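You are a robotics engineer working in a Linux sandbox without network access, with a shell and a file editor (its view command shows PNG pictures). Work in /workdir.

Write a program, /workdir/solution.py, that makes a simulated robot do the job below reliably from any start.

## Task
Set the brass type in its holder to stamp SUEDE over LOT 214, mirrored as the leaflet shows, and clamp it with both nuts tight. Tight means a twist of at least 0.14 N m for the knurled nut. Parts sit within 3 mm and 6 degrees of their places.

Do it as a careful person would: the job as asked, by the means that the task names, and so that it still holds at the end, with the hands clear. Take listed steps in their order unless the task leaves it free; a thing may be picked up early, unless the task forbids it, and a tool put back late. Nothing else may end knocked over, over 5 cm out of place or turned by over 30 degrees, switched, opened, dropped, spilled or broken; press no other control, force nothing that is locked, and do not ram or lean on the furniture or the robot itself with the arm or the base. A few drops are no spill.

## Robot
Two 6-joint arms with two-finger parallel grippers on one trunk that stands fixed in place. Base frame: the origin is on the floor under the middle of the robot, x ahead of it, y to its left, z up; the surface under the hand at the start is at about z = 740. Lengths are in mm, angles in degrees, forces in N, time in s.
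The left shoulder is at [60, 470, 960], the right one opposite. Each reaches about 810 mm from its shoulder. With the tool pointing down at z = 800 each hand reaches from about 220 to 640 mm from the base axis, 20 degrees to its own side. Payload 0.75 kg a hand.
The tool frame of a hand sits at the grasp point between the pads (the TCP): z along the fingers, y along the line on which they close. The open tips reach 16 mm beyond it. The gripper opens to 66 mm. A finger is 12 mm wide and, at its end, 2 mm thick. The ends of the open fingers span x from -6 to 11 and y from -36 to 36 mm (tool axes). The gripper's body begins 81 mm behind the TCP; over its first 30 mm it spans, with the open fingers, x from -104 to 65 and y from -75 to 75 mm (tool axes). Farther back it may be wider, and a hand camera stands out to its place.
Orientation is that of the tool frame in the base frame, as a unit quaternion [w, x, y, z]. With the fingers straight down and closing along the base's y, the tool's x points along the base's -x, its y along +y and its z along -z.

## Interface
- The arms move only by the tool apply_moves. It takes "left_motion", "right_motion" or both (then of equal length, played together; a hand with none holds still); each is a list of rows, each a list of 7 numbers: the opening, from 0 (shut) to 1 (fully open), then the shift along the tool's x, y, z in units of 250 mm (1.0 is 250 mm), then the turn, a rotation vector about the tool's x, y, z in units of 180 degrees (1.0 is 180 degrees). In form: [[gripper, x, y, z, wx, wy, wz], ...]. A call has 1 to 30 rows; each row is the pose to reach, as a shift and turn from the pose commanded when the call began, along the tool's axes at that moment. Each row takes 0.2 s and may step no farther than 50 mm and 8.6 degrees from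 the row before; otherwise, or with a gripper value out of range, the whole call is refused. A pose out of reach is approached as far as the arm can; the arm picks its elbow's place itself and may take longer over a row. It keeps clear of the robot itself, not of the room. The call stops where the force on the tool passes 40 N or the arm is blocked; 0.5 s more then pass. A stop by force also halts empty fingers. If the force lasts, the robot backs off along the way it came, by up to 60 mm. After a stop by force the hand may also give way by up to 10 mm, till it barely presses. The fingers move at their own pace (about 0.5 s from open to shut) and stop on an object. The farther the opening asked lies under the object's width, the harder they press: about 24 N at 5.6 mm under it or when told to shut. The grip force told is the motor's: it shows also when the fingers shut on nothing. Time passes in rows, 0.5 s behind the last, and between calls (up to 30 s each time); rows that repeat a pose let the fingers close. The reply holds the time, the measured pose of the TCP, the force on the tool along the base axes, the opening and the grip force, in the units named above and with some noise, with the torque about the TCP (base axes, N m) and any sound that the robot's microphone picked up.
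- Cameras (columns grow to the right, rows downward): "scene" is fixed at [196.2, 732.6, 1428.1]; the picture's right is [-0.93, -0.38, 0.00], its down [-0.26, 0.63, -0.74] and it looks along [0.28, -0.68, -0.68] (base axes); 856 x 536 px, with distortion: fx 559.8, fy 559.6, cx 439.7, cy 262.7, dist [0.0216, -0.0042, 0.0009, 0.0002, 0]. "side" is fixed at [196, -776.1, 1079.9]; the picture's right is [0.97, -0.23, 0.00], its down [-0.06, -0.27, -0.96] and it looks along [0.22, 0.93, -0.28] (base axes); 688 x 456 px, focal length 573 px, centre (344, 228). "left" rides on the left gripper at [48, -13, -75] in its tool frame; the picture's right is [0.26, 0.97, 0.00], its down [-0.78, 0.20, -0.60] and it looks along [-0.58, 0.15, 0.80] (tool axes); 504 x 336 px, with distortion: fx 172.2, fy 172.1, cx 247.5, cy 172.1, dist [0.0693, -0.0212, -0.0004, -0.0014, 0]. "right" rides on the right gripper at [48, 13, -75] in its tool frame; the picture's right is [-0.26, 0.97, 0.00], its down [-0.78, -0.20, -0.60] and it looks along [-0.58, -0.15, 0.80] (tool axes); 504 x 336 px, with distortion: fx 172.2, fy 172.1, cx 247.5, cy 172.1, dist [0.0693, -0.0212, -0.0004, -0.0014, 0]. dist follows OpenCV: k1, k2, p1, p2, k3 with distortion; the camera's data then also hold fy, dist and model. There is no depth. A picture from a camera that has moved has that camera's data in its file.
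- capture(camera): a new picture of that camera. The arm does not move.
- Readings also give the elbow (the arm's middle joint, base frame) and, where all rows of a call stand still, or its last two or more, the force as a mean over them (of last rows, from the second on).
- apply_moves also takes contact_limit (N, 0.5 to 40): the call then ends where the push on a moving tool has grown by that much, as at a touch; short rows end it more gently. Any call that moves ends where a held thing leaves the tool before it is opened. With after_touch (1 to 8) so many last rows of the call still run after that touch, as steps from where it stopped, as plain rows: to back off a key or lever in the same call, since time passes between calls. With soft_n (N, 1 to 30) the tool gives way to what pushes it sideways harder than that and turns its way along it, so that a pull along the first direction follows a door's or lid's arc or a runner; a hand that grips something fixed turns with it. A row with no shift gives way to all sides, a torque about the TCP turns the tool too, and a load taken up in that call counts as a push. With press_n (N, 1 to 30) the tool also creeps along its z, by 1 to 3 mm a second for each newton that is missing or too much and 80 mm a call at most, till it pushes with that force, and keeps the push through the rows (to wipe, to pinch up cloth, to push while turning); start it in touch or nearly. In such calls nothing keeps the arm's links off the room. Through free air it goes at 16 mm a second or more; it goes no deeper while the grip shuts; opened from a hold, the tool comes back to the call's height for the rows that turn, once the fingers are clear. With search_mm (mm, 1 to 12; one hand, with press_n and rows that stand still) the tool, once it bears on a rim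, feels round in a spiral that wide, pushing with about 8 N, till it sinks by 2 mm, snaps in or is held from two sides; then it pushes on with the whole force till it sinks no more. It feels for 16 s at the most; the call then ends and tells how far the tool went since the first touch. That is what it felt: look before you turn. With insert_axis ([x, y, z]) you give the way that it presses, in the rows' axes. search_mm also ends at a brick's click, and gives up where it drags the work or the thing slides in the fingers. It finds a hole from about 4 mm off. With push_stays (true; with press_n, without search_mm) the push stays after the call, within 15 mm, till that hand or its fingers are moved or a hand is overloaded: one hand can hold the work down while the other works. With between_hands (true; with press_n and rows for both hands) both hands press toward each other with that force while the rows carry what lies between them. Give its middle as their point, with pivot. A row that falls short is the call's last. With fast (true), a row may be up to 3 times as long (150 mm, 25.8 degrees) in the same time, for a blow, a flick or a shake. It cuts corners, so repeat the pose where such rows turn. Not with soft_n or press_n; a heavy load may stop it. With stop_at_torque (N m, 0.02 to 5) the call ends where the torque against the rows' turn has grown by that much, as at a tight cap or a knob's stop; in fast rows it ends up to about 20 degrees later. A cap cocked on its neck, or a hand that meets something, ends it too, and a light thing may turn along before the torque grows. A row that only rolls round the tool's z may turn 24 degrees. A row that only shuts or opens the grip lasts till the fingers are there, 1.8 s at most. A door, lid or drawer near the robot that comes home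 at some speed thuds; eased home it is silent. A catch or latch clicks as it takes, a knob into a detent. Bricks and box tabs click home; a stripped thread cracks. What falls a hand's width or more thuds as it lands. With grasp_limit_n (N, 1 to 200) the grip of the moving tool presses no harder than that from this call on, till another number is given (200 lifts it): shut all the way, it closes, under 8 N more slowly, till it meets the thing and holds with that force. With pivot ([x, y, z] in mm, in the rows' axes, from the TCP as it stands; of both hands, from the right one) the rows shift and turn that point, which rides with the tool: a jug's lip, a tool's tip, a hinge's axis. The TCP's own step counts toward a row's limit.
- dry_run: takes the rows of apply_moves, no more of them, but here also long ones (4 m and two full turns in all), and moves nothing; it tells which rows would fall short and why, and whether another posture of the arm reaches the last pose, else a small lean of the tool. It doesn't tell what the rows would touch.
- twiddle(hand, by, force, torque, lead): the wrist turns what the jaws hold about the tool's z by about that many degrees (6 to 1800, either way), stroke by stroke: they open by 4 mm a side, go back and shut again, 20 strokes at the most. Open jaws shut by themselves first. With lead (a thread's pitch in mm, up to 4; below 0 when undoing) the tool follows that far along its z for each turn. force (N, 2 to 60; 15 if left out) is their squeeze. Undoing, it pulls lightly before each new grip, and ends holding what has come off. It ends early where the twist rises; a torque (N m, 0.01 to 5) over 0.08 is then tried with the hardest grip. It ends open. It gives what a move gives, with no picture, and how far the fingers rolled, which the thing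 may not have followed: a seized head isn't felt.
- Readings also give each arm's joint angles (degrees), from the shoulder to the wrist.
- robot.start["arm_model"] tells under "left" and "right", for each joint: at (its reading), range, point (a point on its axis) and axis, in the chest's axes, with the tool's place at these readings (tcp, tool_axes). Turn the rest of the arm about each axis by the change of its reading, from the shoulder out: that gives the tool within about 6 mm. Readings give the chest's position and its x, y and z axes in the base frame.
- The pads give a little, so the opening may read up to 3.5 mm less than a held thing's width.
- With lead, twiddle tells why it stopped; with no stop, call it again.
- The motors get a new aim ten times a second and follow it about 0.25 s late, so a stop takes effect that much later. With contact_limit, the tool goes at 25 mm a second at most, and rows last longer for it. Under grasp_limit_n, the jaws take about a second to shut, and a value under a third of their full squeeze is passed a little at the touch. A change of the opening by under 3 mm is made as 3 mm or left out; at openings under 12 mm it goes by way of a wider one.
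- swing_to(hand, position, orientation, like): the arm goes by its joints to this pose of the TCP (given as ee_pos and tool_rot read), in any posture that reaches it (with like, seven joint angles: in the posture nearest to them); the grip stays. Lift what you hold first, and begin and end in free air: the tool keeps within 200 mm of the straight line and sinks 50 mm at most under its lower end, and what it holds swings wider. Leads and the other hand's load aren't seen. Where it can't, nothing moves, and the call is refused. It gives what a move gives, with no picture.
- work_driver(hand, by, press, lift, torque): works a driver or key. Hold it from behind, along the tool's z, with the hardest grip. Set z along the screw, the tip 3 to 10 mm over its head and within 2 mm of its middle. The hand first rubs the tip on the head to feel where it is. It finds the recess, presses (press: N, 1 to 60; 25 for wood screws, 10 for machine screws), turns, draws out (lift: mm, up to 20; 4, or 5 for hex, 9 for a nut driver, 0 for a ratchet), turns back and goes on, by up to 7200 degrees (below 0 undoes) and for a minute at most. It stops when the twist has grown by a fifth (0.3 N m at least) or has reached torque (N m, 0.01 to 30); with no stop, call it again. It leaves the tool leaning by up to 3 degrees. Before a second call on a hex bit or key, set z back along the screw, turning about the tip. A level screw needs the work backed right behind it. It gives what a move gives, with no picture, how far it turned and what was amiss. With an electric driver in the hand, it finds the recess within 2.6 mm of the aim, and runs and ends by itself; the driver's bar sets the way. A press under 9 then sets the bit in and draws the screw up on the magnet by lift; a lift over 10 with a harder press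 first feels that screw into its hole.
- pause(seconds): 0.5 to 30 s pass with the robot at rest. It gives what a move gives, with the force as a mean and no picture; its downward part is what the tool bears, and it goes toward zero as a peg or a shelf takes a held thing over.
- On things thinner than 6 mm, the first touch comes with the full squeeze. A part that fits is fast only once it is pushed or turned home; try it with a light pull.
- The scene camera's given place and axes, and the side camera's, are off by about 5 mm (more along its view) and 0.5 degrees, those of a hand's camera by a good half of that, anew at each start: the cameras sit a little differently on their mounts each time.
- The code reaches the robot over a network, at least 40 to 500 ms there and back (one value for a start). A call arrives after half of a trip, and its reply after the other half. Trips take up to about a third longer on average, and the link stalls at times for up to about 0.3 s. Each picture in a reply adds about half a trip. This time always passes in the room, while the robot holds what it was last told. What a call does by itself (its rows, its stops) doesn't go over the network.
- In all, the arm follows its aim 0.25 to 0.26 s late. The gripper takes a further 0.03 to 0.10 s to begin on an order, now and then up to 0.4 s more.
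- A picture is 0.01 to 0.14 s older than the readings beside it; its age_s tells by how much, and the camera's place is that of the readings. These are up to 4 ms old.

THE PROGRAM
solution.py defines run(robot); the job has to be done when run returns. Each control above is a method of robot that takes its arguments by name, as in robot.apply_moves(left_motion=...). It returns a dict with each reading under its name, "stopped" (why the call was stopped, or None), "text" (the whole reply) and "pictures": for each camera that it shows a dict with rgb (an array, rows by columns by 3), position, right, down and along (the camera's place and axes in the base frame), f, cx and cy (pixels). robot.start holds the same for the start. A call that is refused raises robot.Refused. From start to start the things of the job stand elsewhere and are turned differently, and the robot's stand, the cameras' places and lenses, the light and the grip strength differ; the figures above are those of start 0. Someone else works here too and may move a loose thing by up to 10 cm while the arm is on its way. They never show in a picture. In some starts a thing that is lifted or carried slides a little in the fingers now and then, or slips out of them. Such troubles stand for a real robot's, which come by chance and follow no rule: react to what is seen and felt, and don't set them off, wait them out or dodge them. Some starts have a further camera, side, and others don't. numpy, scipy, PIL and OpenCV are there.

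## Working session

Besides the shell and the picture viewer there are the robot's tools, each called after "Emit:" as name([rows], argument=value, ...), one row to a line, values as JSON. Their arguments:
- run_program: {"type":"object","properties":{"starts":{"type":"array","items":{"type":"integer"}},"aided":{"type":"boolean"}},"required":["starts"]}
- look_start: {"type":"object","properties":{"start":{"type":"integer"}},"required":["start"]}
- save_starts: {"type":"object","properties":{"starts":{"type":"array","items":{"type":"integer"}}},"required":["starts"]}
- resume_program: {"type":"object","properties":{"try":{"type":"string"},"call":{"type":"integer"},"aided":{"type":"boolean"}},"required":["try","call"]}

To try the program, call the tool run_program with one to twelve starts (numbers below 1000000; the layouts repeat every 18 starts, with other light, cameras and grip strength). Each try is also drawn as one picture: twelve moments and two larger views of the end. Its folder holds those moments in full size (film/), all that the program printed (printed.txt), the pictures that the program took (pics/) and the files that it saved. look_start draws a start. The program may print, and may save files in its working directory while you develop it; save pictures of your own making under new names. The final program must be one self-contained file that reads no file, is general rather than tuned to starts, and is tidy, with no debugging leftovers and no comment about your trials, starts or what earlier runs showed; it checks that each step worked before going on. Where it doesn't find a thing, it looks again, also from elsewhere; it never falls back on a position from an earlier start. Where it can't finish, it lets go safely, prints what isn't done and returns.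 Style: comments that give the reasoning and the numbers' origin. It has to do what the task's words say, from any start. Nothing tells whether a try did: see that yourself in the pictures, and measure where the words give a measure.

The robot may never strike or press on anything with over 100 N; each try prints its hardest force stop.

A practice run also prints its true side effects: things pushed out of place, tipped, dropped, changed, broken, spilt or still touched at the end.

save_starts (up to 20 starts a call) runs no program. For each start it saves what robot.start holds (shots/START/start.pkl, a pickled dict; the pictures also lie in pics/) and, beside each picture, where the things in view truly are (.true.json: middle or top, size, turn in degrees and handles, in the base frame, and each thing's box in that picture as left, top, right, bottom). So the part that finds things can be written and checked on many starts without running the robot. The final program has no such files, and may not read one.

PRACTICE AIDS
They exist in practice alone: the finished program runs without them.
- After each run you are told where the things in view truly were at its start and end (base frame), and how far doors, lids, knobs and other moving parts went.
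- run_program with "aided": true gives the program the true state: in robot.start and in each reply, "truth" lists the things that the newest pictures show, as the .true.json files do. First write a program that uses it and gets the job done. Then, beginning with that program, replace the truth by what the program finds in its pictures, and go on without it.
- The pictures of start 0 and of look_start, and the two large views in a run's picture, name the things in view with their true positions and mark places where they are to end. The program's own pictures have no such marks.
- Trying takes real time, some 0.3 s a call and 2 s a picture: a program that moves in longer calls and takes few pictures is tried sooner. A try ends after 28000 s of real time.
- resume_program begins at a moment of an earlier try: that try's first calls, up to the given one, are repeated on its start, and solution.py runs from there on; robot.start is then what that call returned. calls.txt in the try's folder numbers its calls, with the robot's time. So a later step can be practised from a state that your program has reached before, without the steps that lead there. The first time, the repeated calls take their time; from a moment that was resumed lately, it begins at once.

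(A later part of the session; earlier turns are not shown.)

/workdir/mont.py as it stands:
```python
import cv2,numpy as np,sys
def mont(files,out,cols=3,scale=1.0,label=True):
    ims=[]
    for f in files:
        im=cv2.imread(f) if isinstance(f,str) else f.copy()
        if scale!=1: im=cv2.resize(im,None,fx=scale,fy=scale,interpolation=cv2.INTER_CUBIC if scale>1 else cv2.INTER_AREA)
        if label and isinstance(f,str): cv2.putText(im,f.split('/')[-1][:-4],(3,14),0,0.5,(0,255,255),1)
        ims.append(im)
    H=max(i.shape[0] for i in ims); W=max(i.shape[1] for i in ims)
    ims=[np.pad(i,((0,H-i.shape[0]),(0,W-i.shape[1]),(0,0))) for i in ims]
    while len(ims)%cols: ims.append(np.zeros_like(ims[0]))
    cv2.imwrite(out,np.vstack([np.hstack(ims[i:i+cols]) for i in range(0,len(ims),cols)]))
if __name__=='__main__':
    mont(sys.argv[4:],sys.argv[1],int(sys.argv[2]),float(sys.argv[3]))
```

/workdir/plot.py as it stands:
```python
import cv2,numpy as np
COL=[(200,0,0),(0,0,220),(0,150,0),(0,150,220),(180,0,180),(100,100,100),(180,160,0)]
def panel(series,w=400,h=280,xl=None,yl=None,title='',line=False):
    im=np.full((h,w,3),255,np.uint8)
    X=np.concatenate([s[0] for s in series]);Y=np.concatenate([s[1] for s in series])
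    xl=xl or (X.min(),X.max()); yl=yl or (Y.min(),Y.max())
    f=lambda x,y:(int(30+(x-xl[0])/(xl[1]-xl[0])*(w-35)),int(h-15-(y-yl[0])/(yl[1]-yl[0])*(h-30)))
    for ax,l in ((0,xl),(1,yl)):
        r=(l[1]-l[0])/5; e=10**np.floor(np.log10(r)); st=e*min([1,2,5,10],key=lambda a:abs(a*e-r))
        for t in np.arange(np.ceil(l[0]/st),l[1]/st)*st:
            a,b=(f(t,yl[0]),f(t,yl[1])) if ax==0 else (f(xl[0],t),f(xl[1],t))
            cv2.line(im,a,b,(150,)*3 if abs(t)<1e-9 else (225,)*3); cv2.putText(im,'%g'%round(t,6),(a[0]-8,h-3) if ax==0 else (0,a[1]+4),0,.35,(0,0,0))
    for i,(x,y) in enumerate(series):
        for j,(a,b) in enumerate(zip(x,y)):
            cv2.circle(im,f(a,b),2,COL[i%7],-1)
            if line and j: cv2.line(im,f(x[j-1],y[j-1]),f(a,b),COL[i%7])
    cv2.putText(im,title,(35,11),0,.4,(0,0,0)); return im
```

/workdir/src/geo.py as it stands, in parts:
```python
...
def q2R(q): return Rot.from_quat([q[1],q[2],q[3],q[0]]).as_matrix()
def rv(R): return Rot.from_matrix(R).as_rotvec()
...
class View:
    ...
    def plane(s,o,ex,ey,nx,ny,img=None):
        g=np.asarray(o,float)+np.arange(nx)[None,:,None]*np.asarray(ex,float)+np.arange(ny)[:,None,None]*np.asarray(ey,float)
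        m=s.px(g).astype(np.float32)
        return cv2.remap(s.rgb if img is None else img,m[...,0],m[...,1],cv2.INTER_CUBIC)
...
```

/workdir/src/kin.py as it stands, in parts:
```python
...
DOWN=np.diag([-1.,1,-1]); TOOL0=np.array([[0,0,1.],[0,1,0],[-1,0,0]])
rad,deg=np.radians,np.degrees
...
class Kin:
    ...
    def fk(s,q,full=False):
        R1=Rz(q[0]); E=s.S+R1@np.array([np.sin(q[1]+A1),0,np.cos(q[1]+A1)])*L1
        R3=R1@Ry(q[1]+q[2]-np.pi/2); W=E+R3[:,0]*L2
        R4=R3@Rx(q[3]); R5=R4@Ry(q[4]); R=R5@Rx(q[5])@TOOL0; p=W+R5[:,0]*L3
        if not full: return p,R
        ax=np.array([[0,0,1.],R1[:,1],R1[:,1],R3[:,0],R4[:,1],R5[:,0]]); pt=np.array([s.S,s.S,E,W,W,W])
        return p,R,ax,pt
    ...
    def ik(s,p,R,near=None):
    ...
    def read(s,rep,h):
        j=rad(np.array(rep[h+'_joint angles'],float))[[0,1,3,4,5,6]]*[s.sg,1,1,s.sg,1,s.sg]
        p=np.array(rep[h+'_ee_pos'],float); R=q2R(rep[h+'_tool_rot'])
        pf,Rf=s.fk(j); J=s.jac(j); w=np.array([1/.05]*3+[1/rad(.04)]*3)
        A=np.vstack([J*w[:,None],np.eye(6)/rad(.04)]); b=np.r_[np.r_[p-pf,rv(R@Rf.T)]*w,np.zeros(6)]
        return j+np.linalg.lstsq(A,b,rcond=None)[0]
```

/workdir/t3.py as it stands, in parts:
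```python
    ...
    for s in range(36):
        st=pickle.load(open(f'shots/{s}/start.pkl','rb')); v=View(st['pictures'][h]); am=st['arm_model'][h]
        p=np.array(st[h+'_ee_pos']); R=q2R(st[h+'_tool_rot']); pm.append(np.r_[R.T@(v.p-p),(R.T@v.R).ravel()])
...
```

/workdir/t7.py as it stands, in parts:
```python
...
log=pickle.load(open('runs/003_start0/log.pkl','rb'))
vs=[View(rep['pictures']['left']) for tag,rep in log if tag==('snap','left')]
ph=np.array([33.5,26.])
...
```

View /workdir/v/a.png

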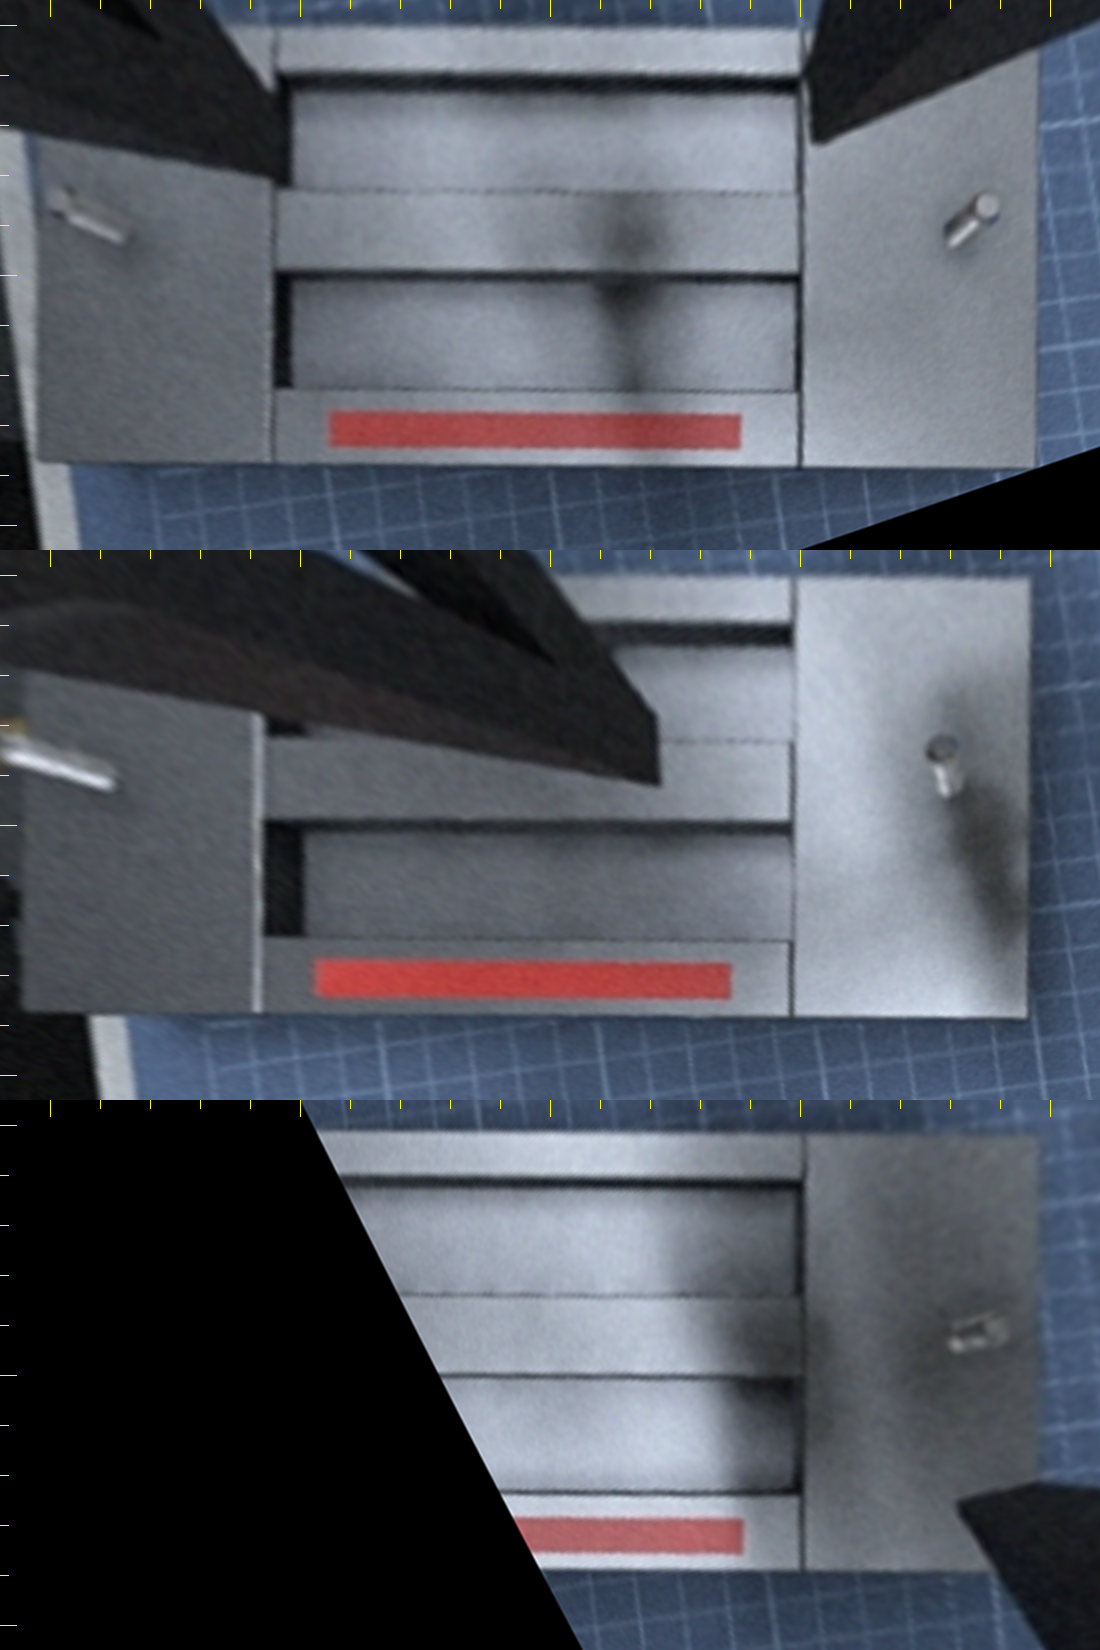

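```bash
cd /workdir; cat > t8.py <<'E'
exec(open('src/geo.py').read()); exec(open('src/kin.py').read())
import pickle
from plot import panel
from mont import mont
def grav(k,q):
    p,R,ax,pt=k.fk(q,True)
    c=[(pt[1]+pt[2])/2,(pt[2]+pt[3])/2,pt[3]+R[:,2]*90]; m=[.8,.7,.9]
    t=np.zeros(6)
    for j,first in ((1,0),(2,1),(3,2),(4,2)):
        t[j]=sum(m[i]*9.81e-3*np.cross(c[i]-pt[j],[0,0,-1])@ax[j] for i in range(first,3))
    return t
data=pickle.load(open('fric.pkl','rb'))
A=[]
for n,(key,D) in enumerate(data.items()):
    k=Kin(key[1]); 
    for i in range(1,len(D)):
        if D[i]['n']>0: A.append(np.c_[np.full(6,n),deg(D[i]['q']-D[i-1]['q']),deg(D[i]['q']-D[i]['qc']),grav(k,D[i]['q']),np.full(6,D[i]['n']),np.full(6,D[i]['hold'])])
A=np.array(A); ims=[]
for j in range(6):
    a=A[:,j]; S=[]
    for sg in (1,-1):
        m=a[:,1]*sg>.5; b=a[m]
        c=np.linalg.lstsq(np.c_[np.ones(len(b)),b[:,3]],b[:,2],rcond=None)[0]; r=b[:,2]-c[0]-c[1]*b[:,3]
        per=np.array([r[b[:,0]==n].mean() for n in range(12)]); r2=r-per[b[:,0].astype(int)]
        print(j,sg,len(b),'fit',c,'tau',b[:,3].min().round(1),b[:,3].max().round(1),'between %.2f within %.2f'%(per.std(),r2.std()),'long moves %.2f sd %.2f'%(r2[b[:,4]>1].mean(),r2[b[:,4]>1].std()),'hold3 %.2f'%r2[b[:,5]==3].mean(),per if j in(1,2) else '')
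log=pickle.load(open('runs/003_start0/log.pkl','rb'))
print([r['left_joint angles'] for t,r in log[-10:] if t[0]=='go'],log[-6][1]['text'][:200])
E
python3 t8.py; tail -8 runs/003_start0/calls.txt | cut -c1-200
```

```text
0 1 408 fit [-0.17  0.  ] tau 0.0 0.0 between 0.04 within 0.12 long moves 0.04 sd 0.13 hold3 0.03 
0 -1 413 fit [0.15 0.  ] tau 0.0 0.0 between 0.04 within 0.14 long moves -0.01 sd 0.15 hold3 -0.02 
1 1 202 fit [-0.51  0.11] tau 3.5 8.7 between 0.04 within 0.19 long moves 0.01 sd 0.21 hold3 0.02 [ 0.06  0.02 -0.06  0.01  0.06  0.    0.04 -0.02 -0.   -0.07  0.04 -0.03]
1 -1 214 fit [0.51 0.28] tau 3.6 7.9 between 0.10 within 0.33 long moves -0.04 sd 0.40 hold3 -0.07 [ 0.04 -0.18 -0.05  0.11 -0.04  0.17  0.   -0.11 -0.07  0.14 -0.06 -0.02]
2 1 353 fit [-0.57  0.18] tau 2.3 3.4 between 0.08 within 0.24 long moves -0.01 sd 0.22 hold3 0.02 [ 0.15  0.1  -0.06 -0.13  0.04 -0.08 -0.05  0.01 -0.07  0.08 -0.01 -0.01]
2 -1 347 fit [0.36 0.11] tau 2.5 3.4 between 0.10 within 0.27 long moves -0.07 sd 0.30 hold3 -0.07 [ 0.   -0.1  -0.    0.1  -0.03 -0.09 -0.13  0.05  0.2  -0.06  0.13 -0.03]
3 1 417 fit [-0.11  0.82] tau -0.3 0.3 between 0.04 within 0.18 long moves 0.01 sd 0.22 hold3 0.02 
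3 -1 429 fit [0.14 0.49] tau -0.3 0.3 between 0.04 within 0.18 long moves -0.06 sd 0.19 hold3 -0.05 
4 1 381 fit [-0.17  0.4 ] tau -0.5 0.3 between 0.04 within 0.24 long moves 0.04 sd 0.25 hold3 0.07 
4 -1 387 fit [0.2  0.43] tau -0.4 0.3 between 0.04 within 0.25 long moves -0.04 sd 0.28 hold3 -0.05 
5 1 428 fit [-0.2  0. ] tau 0.0 0.0 between 0.07 within 0.25 long moves -0.03 sd 0.25 hold3 0.04 
5 -1 424 fit [0.14 0.  ] tau 0.0 0.0 between 0.07 within 0.24 long moves 0.11 sd 0.22 hold3 0.02 
[[47.9, 57.9, 0.0, 43.1, -0.2, 79.0, 130.0], [48.4, 50.8, 0.0, 50.9, -0.1, 79.8, 49.0], [43.1, 68.4, 0.0, 16.1, -0.1, 95.4, 43.0], [54.3, 60.6, 0.0, 37.5, -25.7, 67.7, 60.8], [47.5, 40.3, 0.0, 75.8, -29.6, 48.1, 64.0]] time_s: 27.0
left_ee_pos: [498.6, 60.8, 844.0]
left_tool_rot: [0.002, 0.0, 1.0, 0.0]
left_wrist_force: [-11.2, 10.6, 0.8]
left_moment: [-0.19, -0.13, 0.01]
left_finger_gap: 65.9
left_grip_force: 0.0
l
24 25.4 s apply_moves
25 25.7 s capture
26 27.0 s apply_moves
27 27.3 s capture
28 29.1 s apply_moves
29 29.4 s capture
30 30.9 s apply_moves
31 31.1 s capture
```

```bash
cd /workdir; cat src/geo.py src/kin.py > solution.py; cat >> solution.py <<'E'
import pickle,time
def run(robot):
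    H=('left','right'); K={h:Kin(h) for h in H}; log=[('start',robot.start)]; cmd={}
    for h in H:
        p=np.array([380,-220*K[h].sg,950.])
        rep=robot.swing_to(hand=h,position=list(p),orientation=[0,0,1,0]); cmd[h]=(p,DOWN); log.append((('swing',h,p),rep))
    q={h:K[h].ik(*cmd[h]) for h in H}; dirs={'left':np.array([1,1,-1,1,1,1.]),'right':np.array([-1,0,0,0,0,0.])}
    def go(steps):
        kw={}
        for h in H:
            rows=[]
            for a in steps:
                q[h]=q[h]+rad(a)*dirs[h]
                p,R=K[h].fk(q[h]); d=cmd[h][1].T@(p-cmd[h][0]); w=rv(cmd[h][1].T@R)
                rows.append([float(x) for x in (1,*(d/250),*(w/np.pi))])
            kw[h+'_motion']=rows; cmd[h]=(p,R)
        rep=robot.apply_moves(**kw); log.append((('go',dict(q)),rep))
    try:
        go([.3]*3)
        for st in ([.01]*5,[.03]*3,[.1],[.1]*3,[.3],[.2,.1,.05,.02,.01]):
            for i in range(25): go(st)
            go([-sum(st)*25/8-.2]*8); go([.4]*4)
    finally: pickle.dump(log,open('log.pkl','wb'))
E
cat > t6.py <<'E'
exec(open('src/geo.py').read()); exec(open('src/kin.py').read())
import pickle,glob
from plot import panel
from mont import mont
log=pickle.load(open(sorted(glob.glob('runs/*/log.pkl'))[-1],'rb')); ims=[]
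for h in ('left','right'):
    k=Kin(h); eq=deg(np.array([k.read(r,h)-t[1][h] for t,r in log[4:]])); x=np.arange(len(eq))
    for b in eq.reshape(6,27,6): print(h,b[3:25].mean(0),b[3:25].std(0))
    ims+=[panel([(x,eq[:,j]) for j in range(3)],w=700,h=260,line=True,yl=(-.6,.8),title=h),panel([(x,eq[:,j]) for j in range(3,6)],w=700,h=260,line=True,yl=(-.6,.6))]
mont(ims,'v/a.png',2)
E
```

```text
(no output)
```

Emit:
run_program(starts=[0])

```text
start 0: the program ran to its end; ended at 233 s after 165 calls; force stops 0; side effects: none; picture: runs/008_start0/film.png
truly, at the start (base frame, mm): type holder middle [375.0, 50.0, 759.0], turned -8.0 degrees; brass type middle [342.0, -41.0, 753.0], turned 138.0 degrees; brass type middle [538.0, 245.0, 753.0], turned 177.0 degrees; brass type middle [587.0, -142.0, 753.0], turned -11.0 degrees; brass type middle [541.0, 339.0, 753.0], turned -7.0 degrees; brass type middle [281.0, 394.0, 753.0], turned -89.0 degrees; brass type middle [315.0, -152.0, 753.0], turned -3.0 degrees; brass type middle [329.0, 293.0, 753.0], turned 4.0 degrees; brass type middle [521.0, -95.0, 753.0], turned -120.0 degrees; spacer block middle [484.0, 307.0, 750.0], turned -131.0 degrees; brass type middle [308.0, 201.0, 753.0], turned -166.0 degrees; brass type middle [512.0, -155.0, 753.0], turned 16.0 degrees; brass type middle [363.0, 155.0, 753.0], turned 41.0 degrees; clamp bar middle [535.0, 70.0, 758.0], turned -90.0 degrees; knurled nut middle [467.0, 413.0, 751.0], turned -118.0 degrees; knurled nut middle [388.0, -304.0, 744.0], turned 95.0 degrees
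truly, at the end (base frame, mm): type holder middle [375.0, 50.0, 759.0], turned -8.0 degrees; brass type middle [342.0, -41.0, 753.0], turned 138.0 degrees; brass type middle [538.0, 245.0, 753.0], turned 177.0 degrees; brass type middle [587.0, -142.0, 753.0], turned -11.0 degrees; brass type middle [541.0, 339.0, 753.0], turned -7.0 degrees; brass type middle [281.0, 394.0, 753.0], turned -89.0 degrees; brass type middle [315.0, -152.0, 753.0], turned -3.0 degrees; brass type middle [329.0, 293.0, 753.0], turned 4.0 degrees; brass type middle [521.0, -95.0, 753.0], turned -120.0 degrees; spacer block middle [484.0, 307.0, 750.0], turned -131.0 degrees; brass type middle [308.0, 201.0, 753.0], turned -166.0 degrees; brass type middle [512.0, -155.0, 753.0], turned 16.0 degrees; brass type middle [363.0, 155.0, 753.0], turned 41.0 degrees; clamp bar middle [535.0, 70.0, 758.0], turned -90.0 degrees; knurled nut middle [467.0, 413.0, 751.0], turned -118.0 degrees; knurled nut middle [388.0, -304.0, 744.0], turned 95.0 degrees
```

```bash
cd /workdir; python3 t6.py
```

```text
left [ 0.06  0.35  0.43 -0.21  0.05  0.03] [0.06 0.11 0.09 0.17 0.16 0.2 ]
left [ 0.03  0.21  0.61 -0.13 -0.16 -0.08] [0.08 0.07 0.09 0.2  0.12 0.2 ]
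left [ 0.06  0.07  0.73 -0.13 -0.01 -0.03] [0.07 0.1  0.14 0.14 0.18 0.16]
left [ 0.   -0.01  0.84 -0.14 -0.07 -0.06] [0.09 0.1  0.11 0.14 0.16 0.12]
left [ 0.06 -0.05  0.9  -0.07 -0.08  0.02] [0.1  0.15 0.17 0.16 0.14 0.16]
left [ 0.06  0.07  0.69 -0.04 -0.01  0.02] [0.09 0.11 0.12 0.14 0.15 0.12]
right [ 0.12  1.56  0.34 -0.08  0.04 -0.  ] [0.05 0.19 0.07 0.02 0.05 0.1 ]
right [ 0.03  1.09  0.36  0.04  0.09 -0.18] [0.06 0.06 0.05 0.06 0.06 0.12]
right [ 0.03  0.92  0.43  0.   -0.02 -0.19] [0.07 0.03 0.15 0.08 0.18 0.12]
right [ 0.04  0.71  0.9   0.02 -0.15 -0.13] [0.1  0.05 0.12 0.07 0.17 0.12]
right [ 0.    0.54  0.99 -0.01 -0.14 -0.21] [0.12 0.05 0.05 0.06 0.06 0.15]
right [-0.03  0.52  0.69  0.04 -0.03 -0.23] [0.1  0.04 0.17 0.07 0.12 0.1 ]
```

View /workdir/v/a.png

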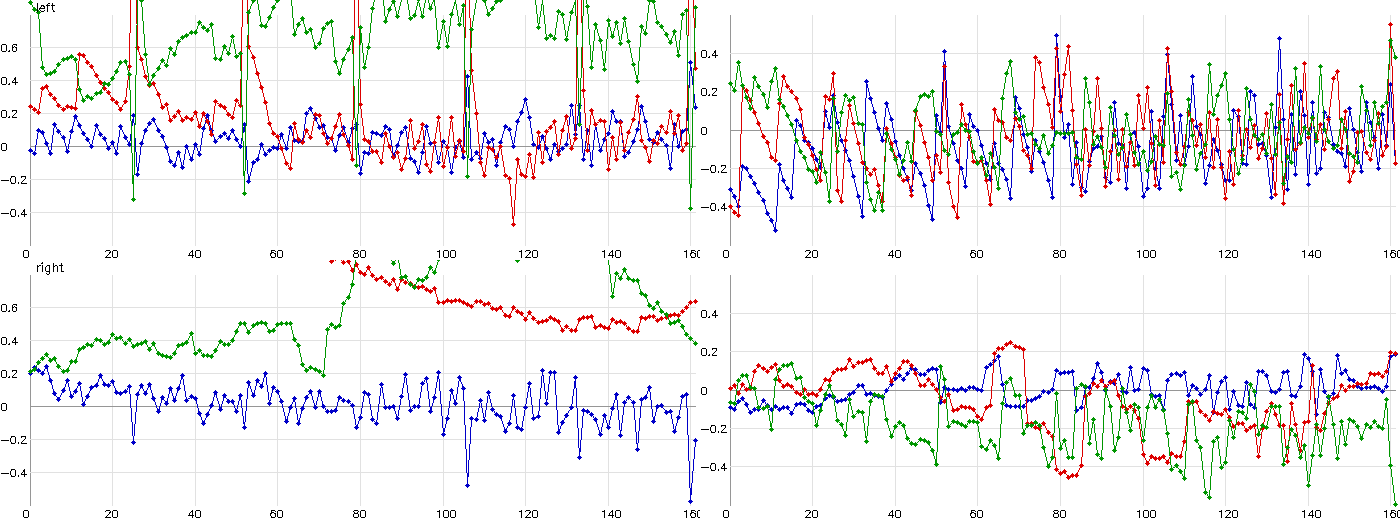

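```bash
cd /workdir; cat > t6.py <<'E'
exec(open('src/geo.py').read()); exec(open('src/kin.py').read())
import pickle,glob
from plot import panel
from mont import mont
log=pickle.load(open('runs/008_start0/log.pkl','rb')); ims=[]
for h in ('left','right'):
    k=Kin(h); e=np.array([np.r_[q2R(r[h+'_tool_rot']).T@(r[h+'_ee_pos']-k.fk(t[1][h])[0]),deg(rv(k.fk(t[1][h])[1].T@q2R(r[h+'_tool_rot'])))] for t,r in log[4:]])[:110]; x=np.arange(len(e))
    eq=deg(np.array([k.read(r,h)-t[1][h] for t,r in log[4:]]))
    d=np.diff(eq,axis=0)[[i for i in range(160) if 2<i%27<23]]; print(np.corrcoef(d.T))
    ims+=[panel([(x,e[:,j]) for j in range(3)],w=700,h=260,line=True,yl=(-6,10),title=h),panel([(x,e[:,j]) for j in range(3,6)],w=700,h=260,line=True)]
mont(ims,'v/a.png',2)
E
python3 t6.py
```

```text
[[ 1.   -0.14  0.12 -0.22 -0.09  0.49]
 [-0.14  1.   -0.8   0.22  0.63  0.1 ]
 [ 0.12 -0.8   1.   -0.13 -0.84 -0.07]
 [-0.22  0.22 -0.13  1.    0.21 -0.26]
 [-0.09  0.63 -0.84  0.21  1.    0.12]
 [ 0.49  0.1  -0.07 -0.26  0.12  1.  ]]
[[ 1.    0.21 -0.14 -0.62  0.15  0.53]
 [ 0.21  1.   -0.54 -0.21  0.19  0.26]
 [-0.14 -0.54  1.    0.11 -0.64 -0.16]
 [-0.62 -0.21  0.11  1.    0.05 -0.54]
 [ 0.15  0.19 -0.64  0.05  1.    0.08]
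 [ 0.53  0.26 -0.16 -0.54  0.08  1.  ]]
```

View /workdir/v/a.png

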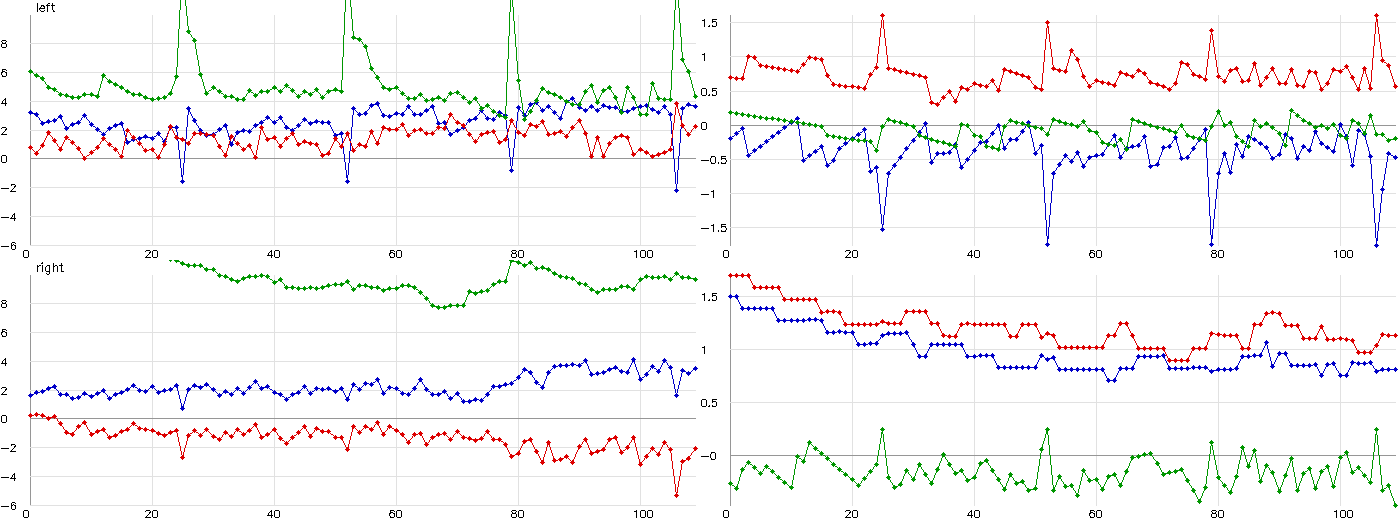

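```bash
cd /workdir
cat > t9.py <<'E'
exec(open('src/geo.py').read())
import pickle,json
from mont import mont
ims=[]
for s in (0,3,4,7,14,17,5,13):
    st=pickle.load(open(f'shots/{s}/start.pkl','rb')); v=View(st['pictures']['scene'])
    im=v.plane([850,700,740],[0,-1.6,0],[-1.6,0,0],750,400)[...,::-1].copy()
    for y in range(-500,701,100): cv2.line(im,(int((700-y)/1.6),0),(int((700-y)/1.6),8),(0,0,255)); cv2.putText(im,str(y),(int((700-y)/1.6)-10,20),0,.35,(0,0,255))
    for x in range(300,801,100): cv2.line(im,(0,int((850-x)/1.6)),(8,int((850-x)/1.6)),(0,0,255)); cv2.putText(im,str(x),(10,int((850-x)/1.6)+4),0,.35,(0,0,255))
    cv2.putText(im,str(s),(700,390),0,.8,(0,255,255),2)
    ims.append(im)
mont(ims,'v/a.png',2)
E
python3 t9.py
```

```text
(no output)
```

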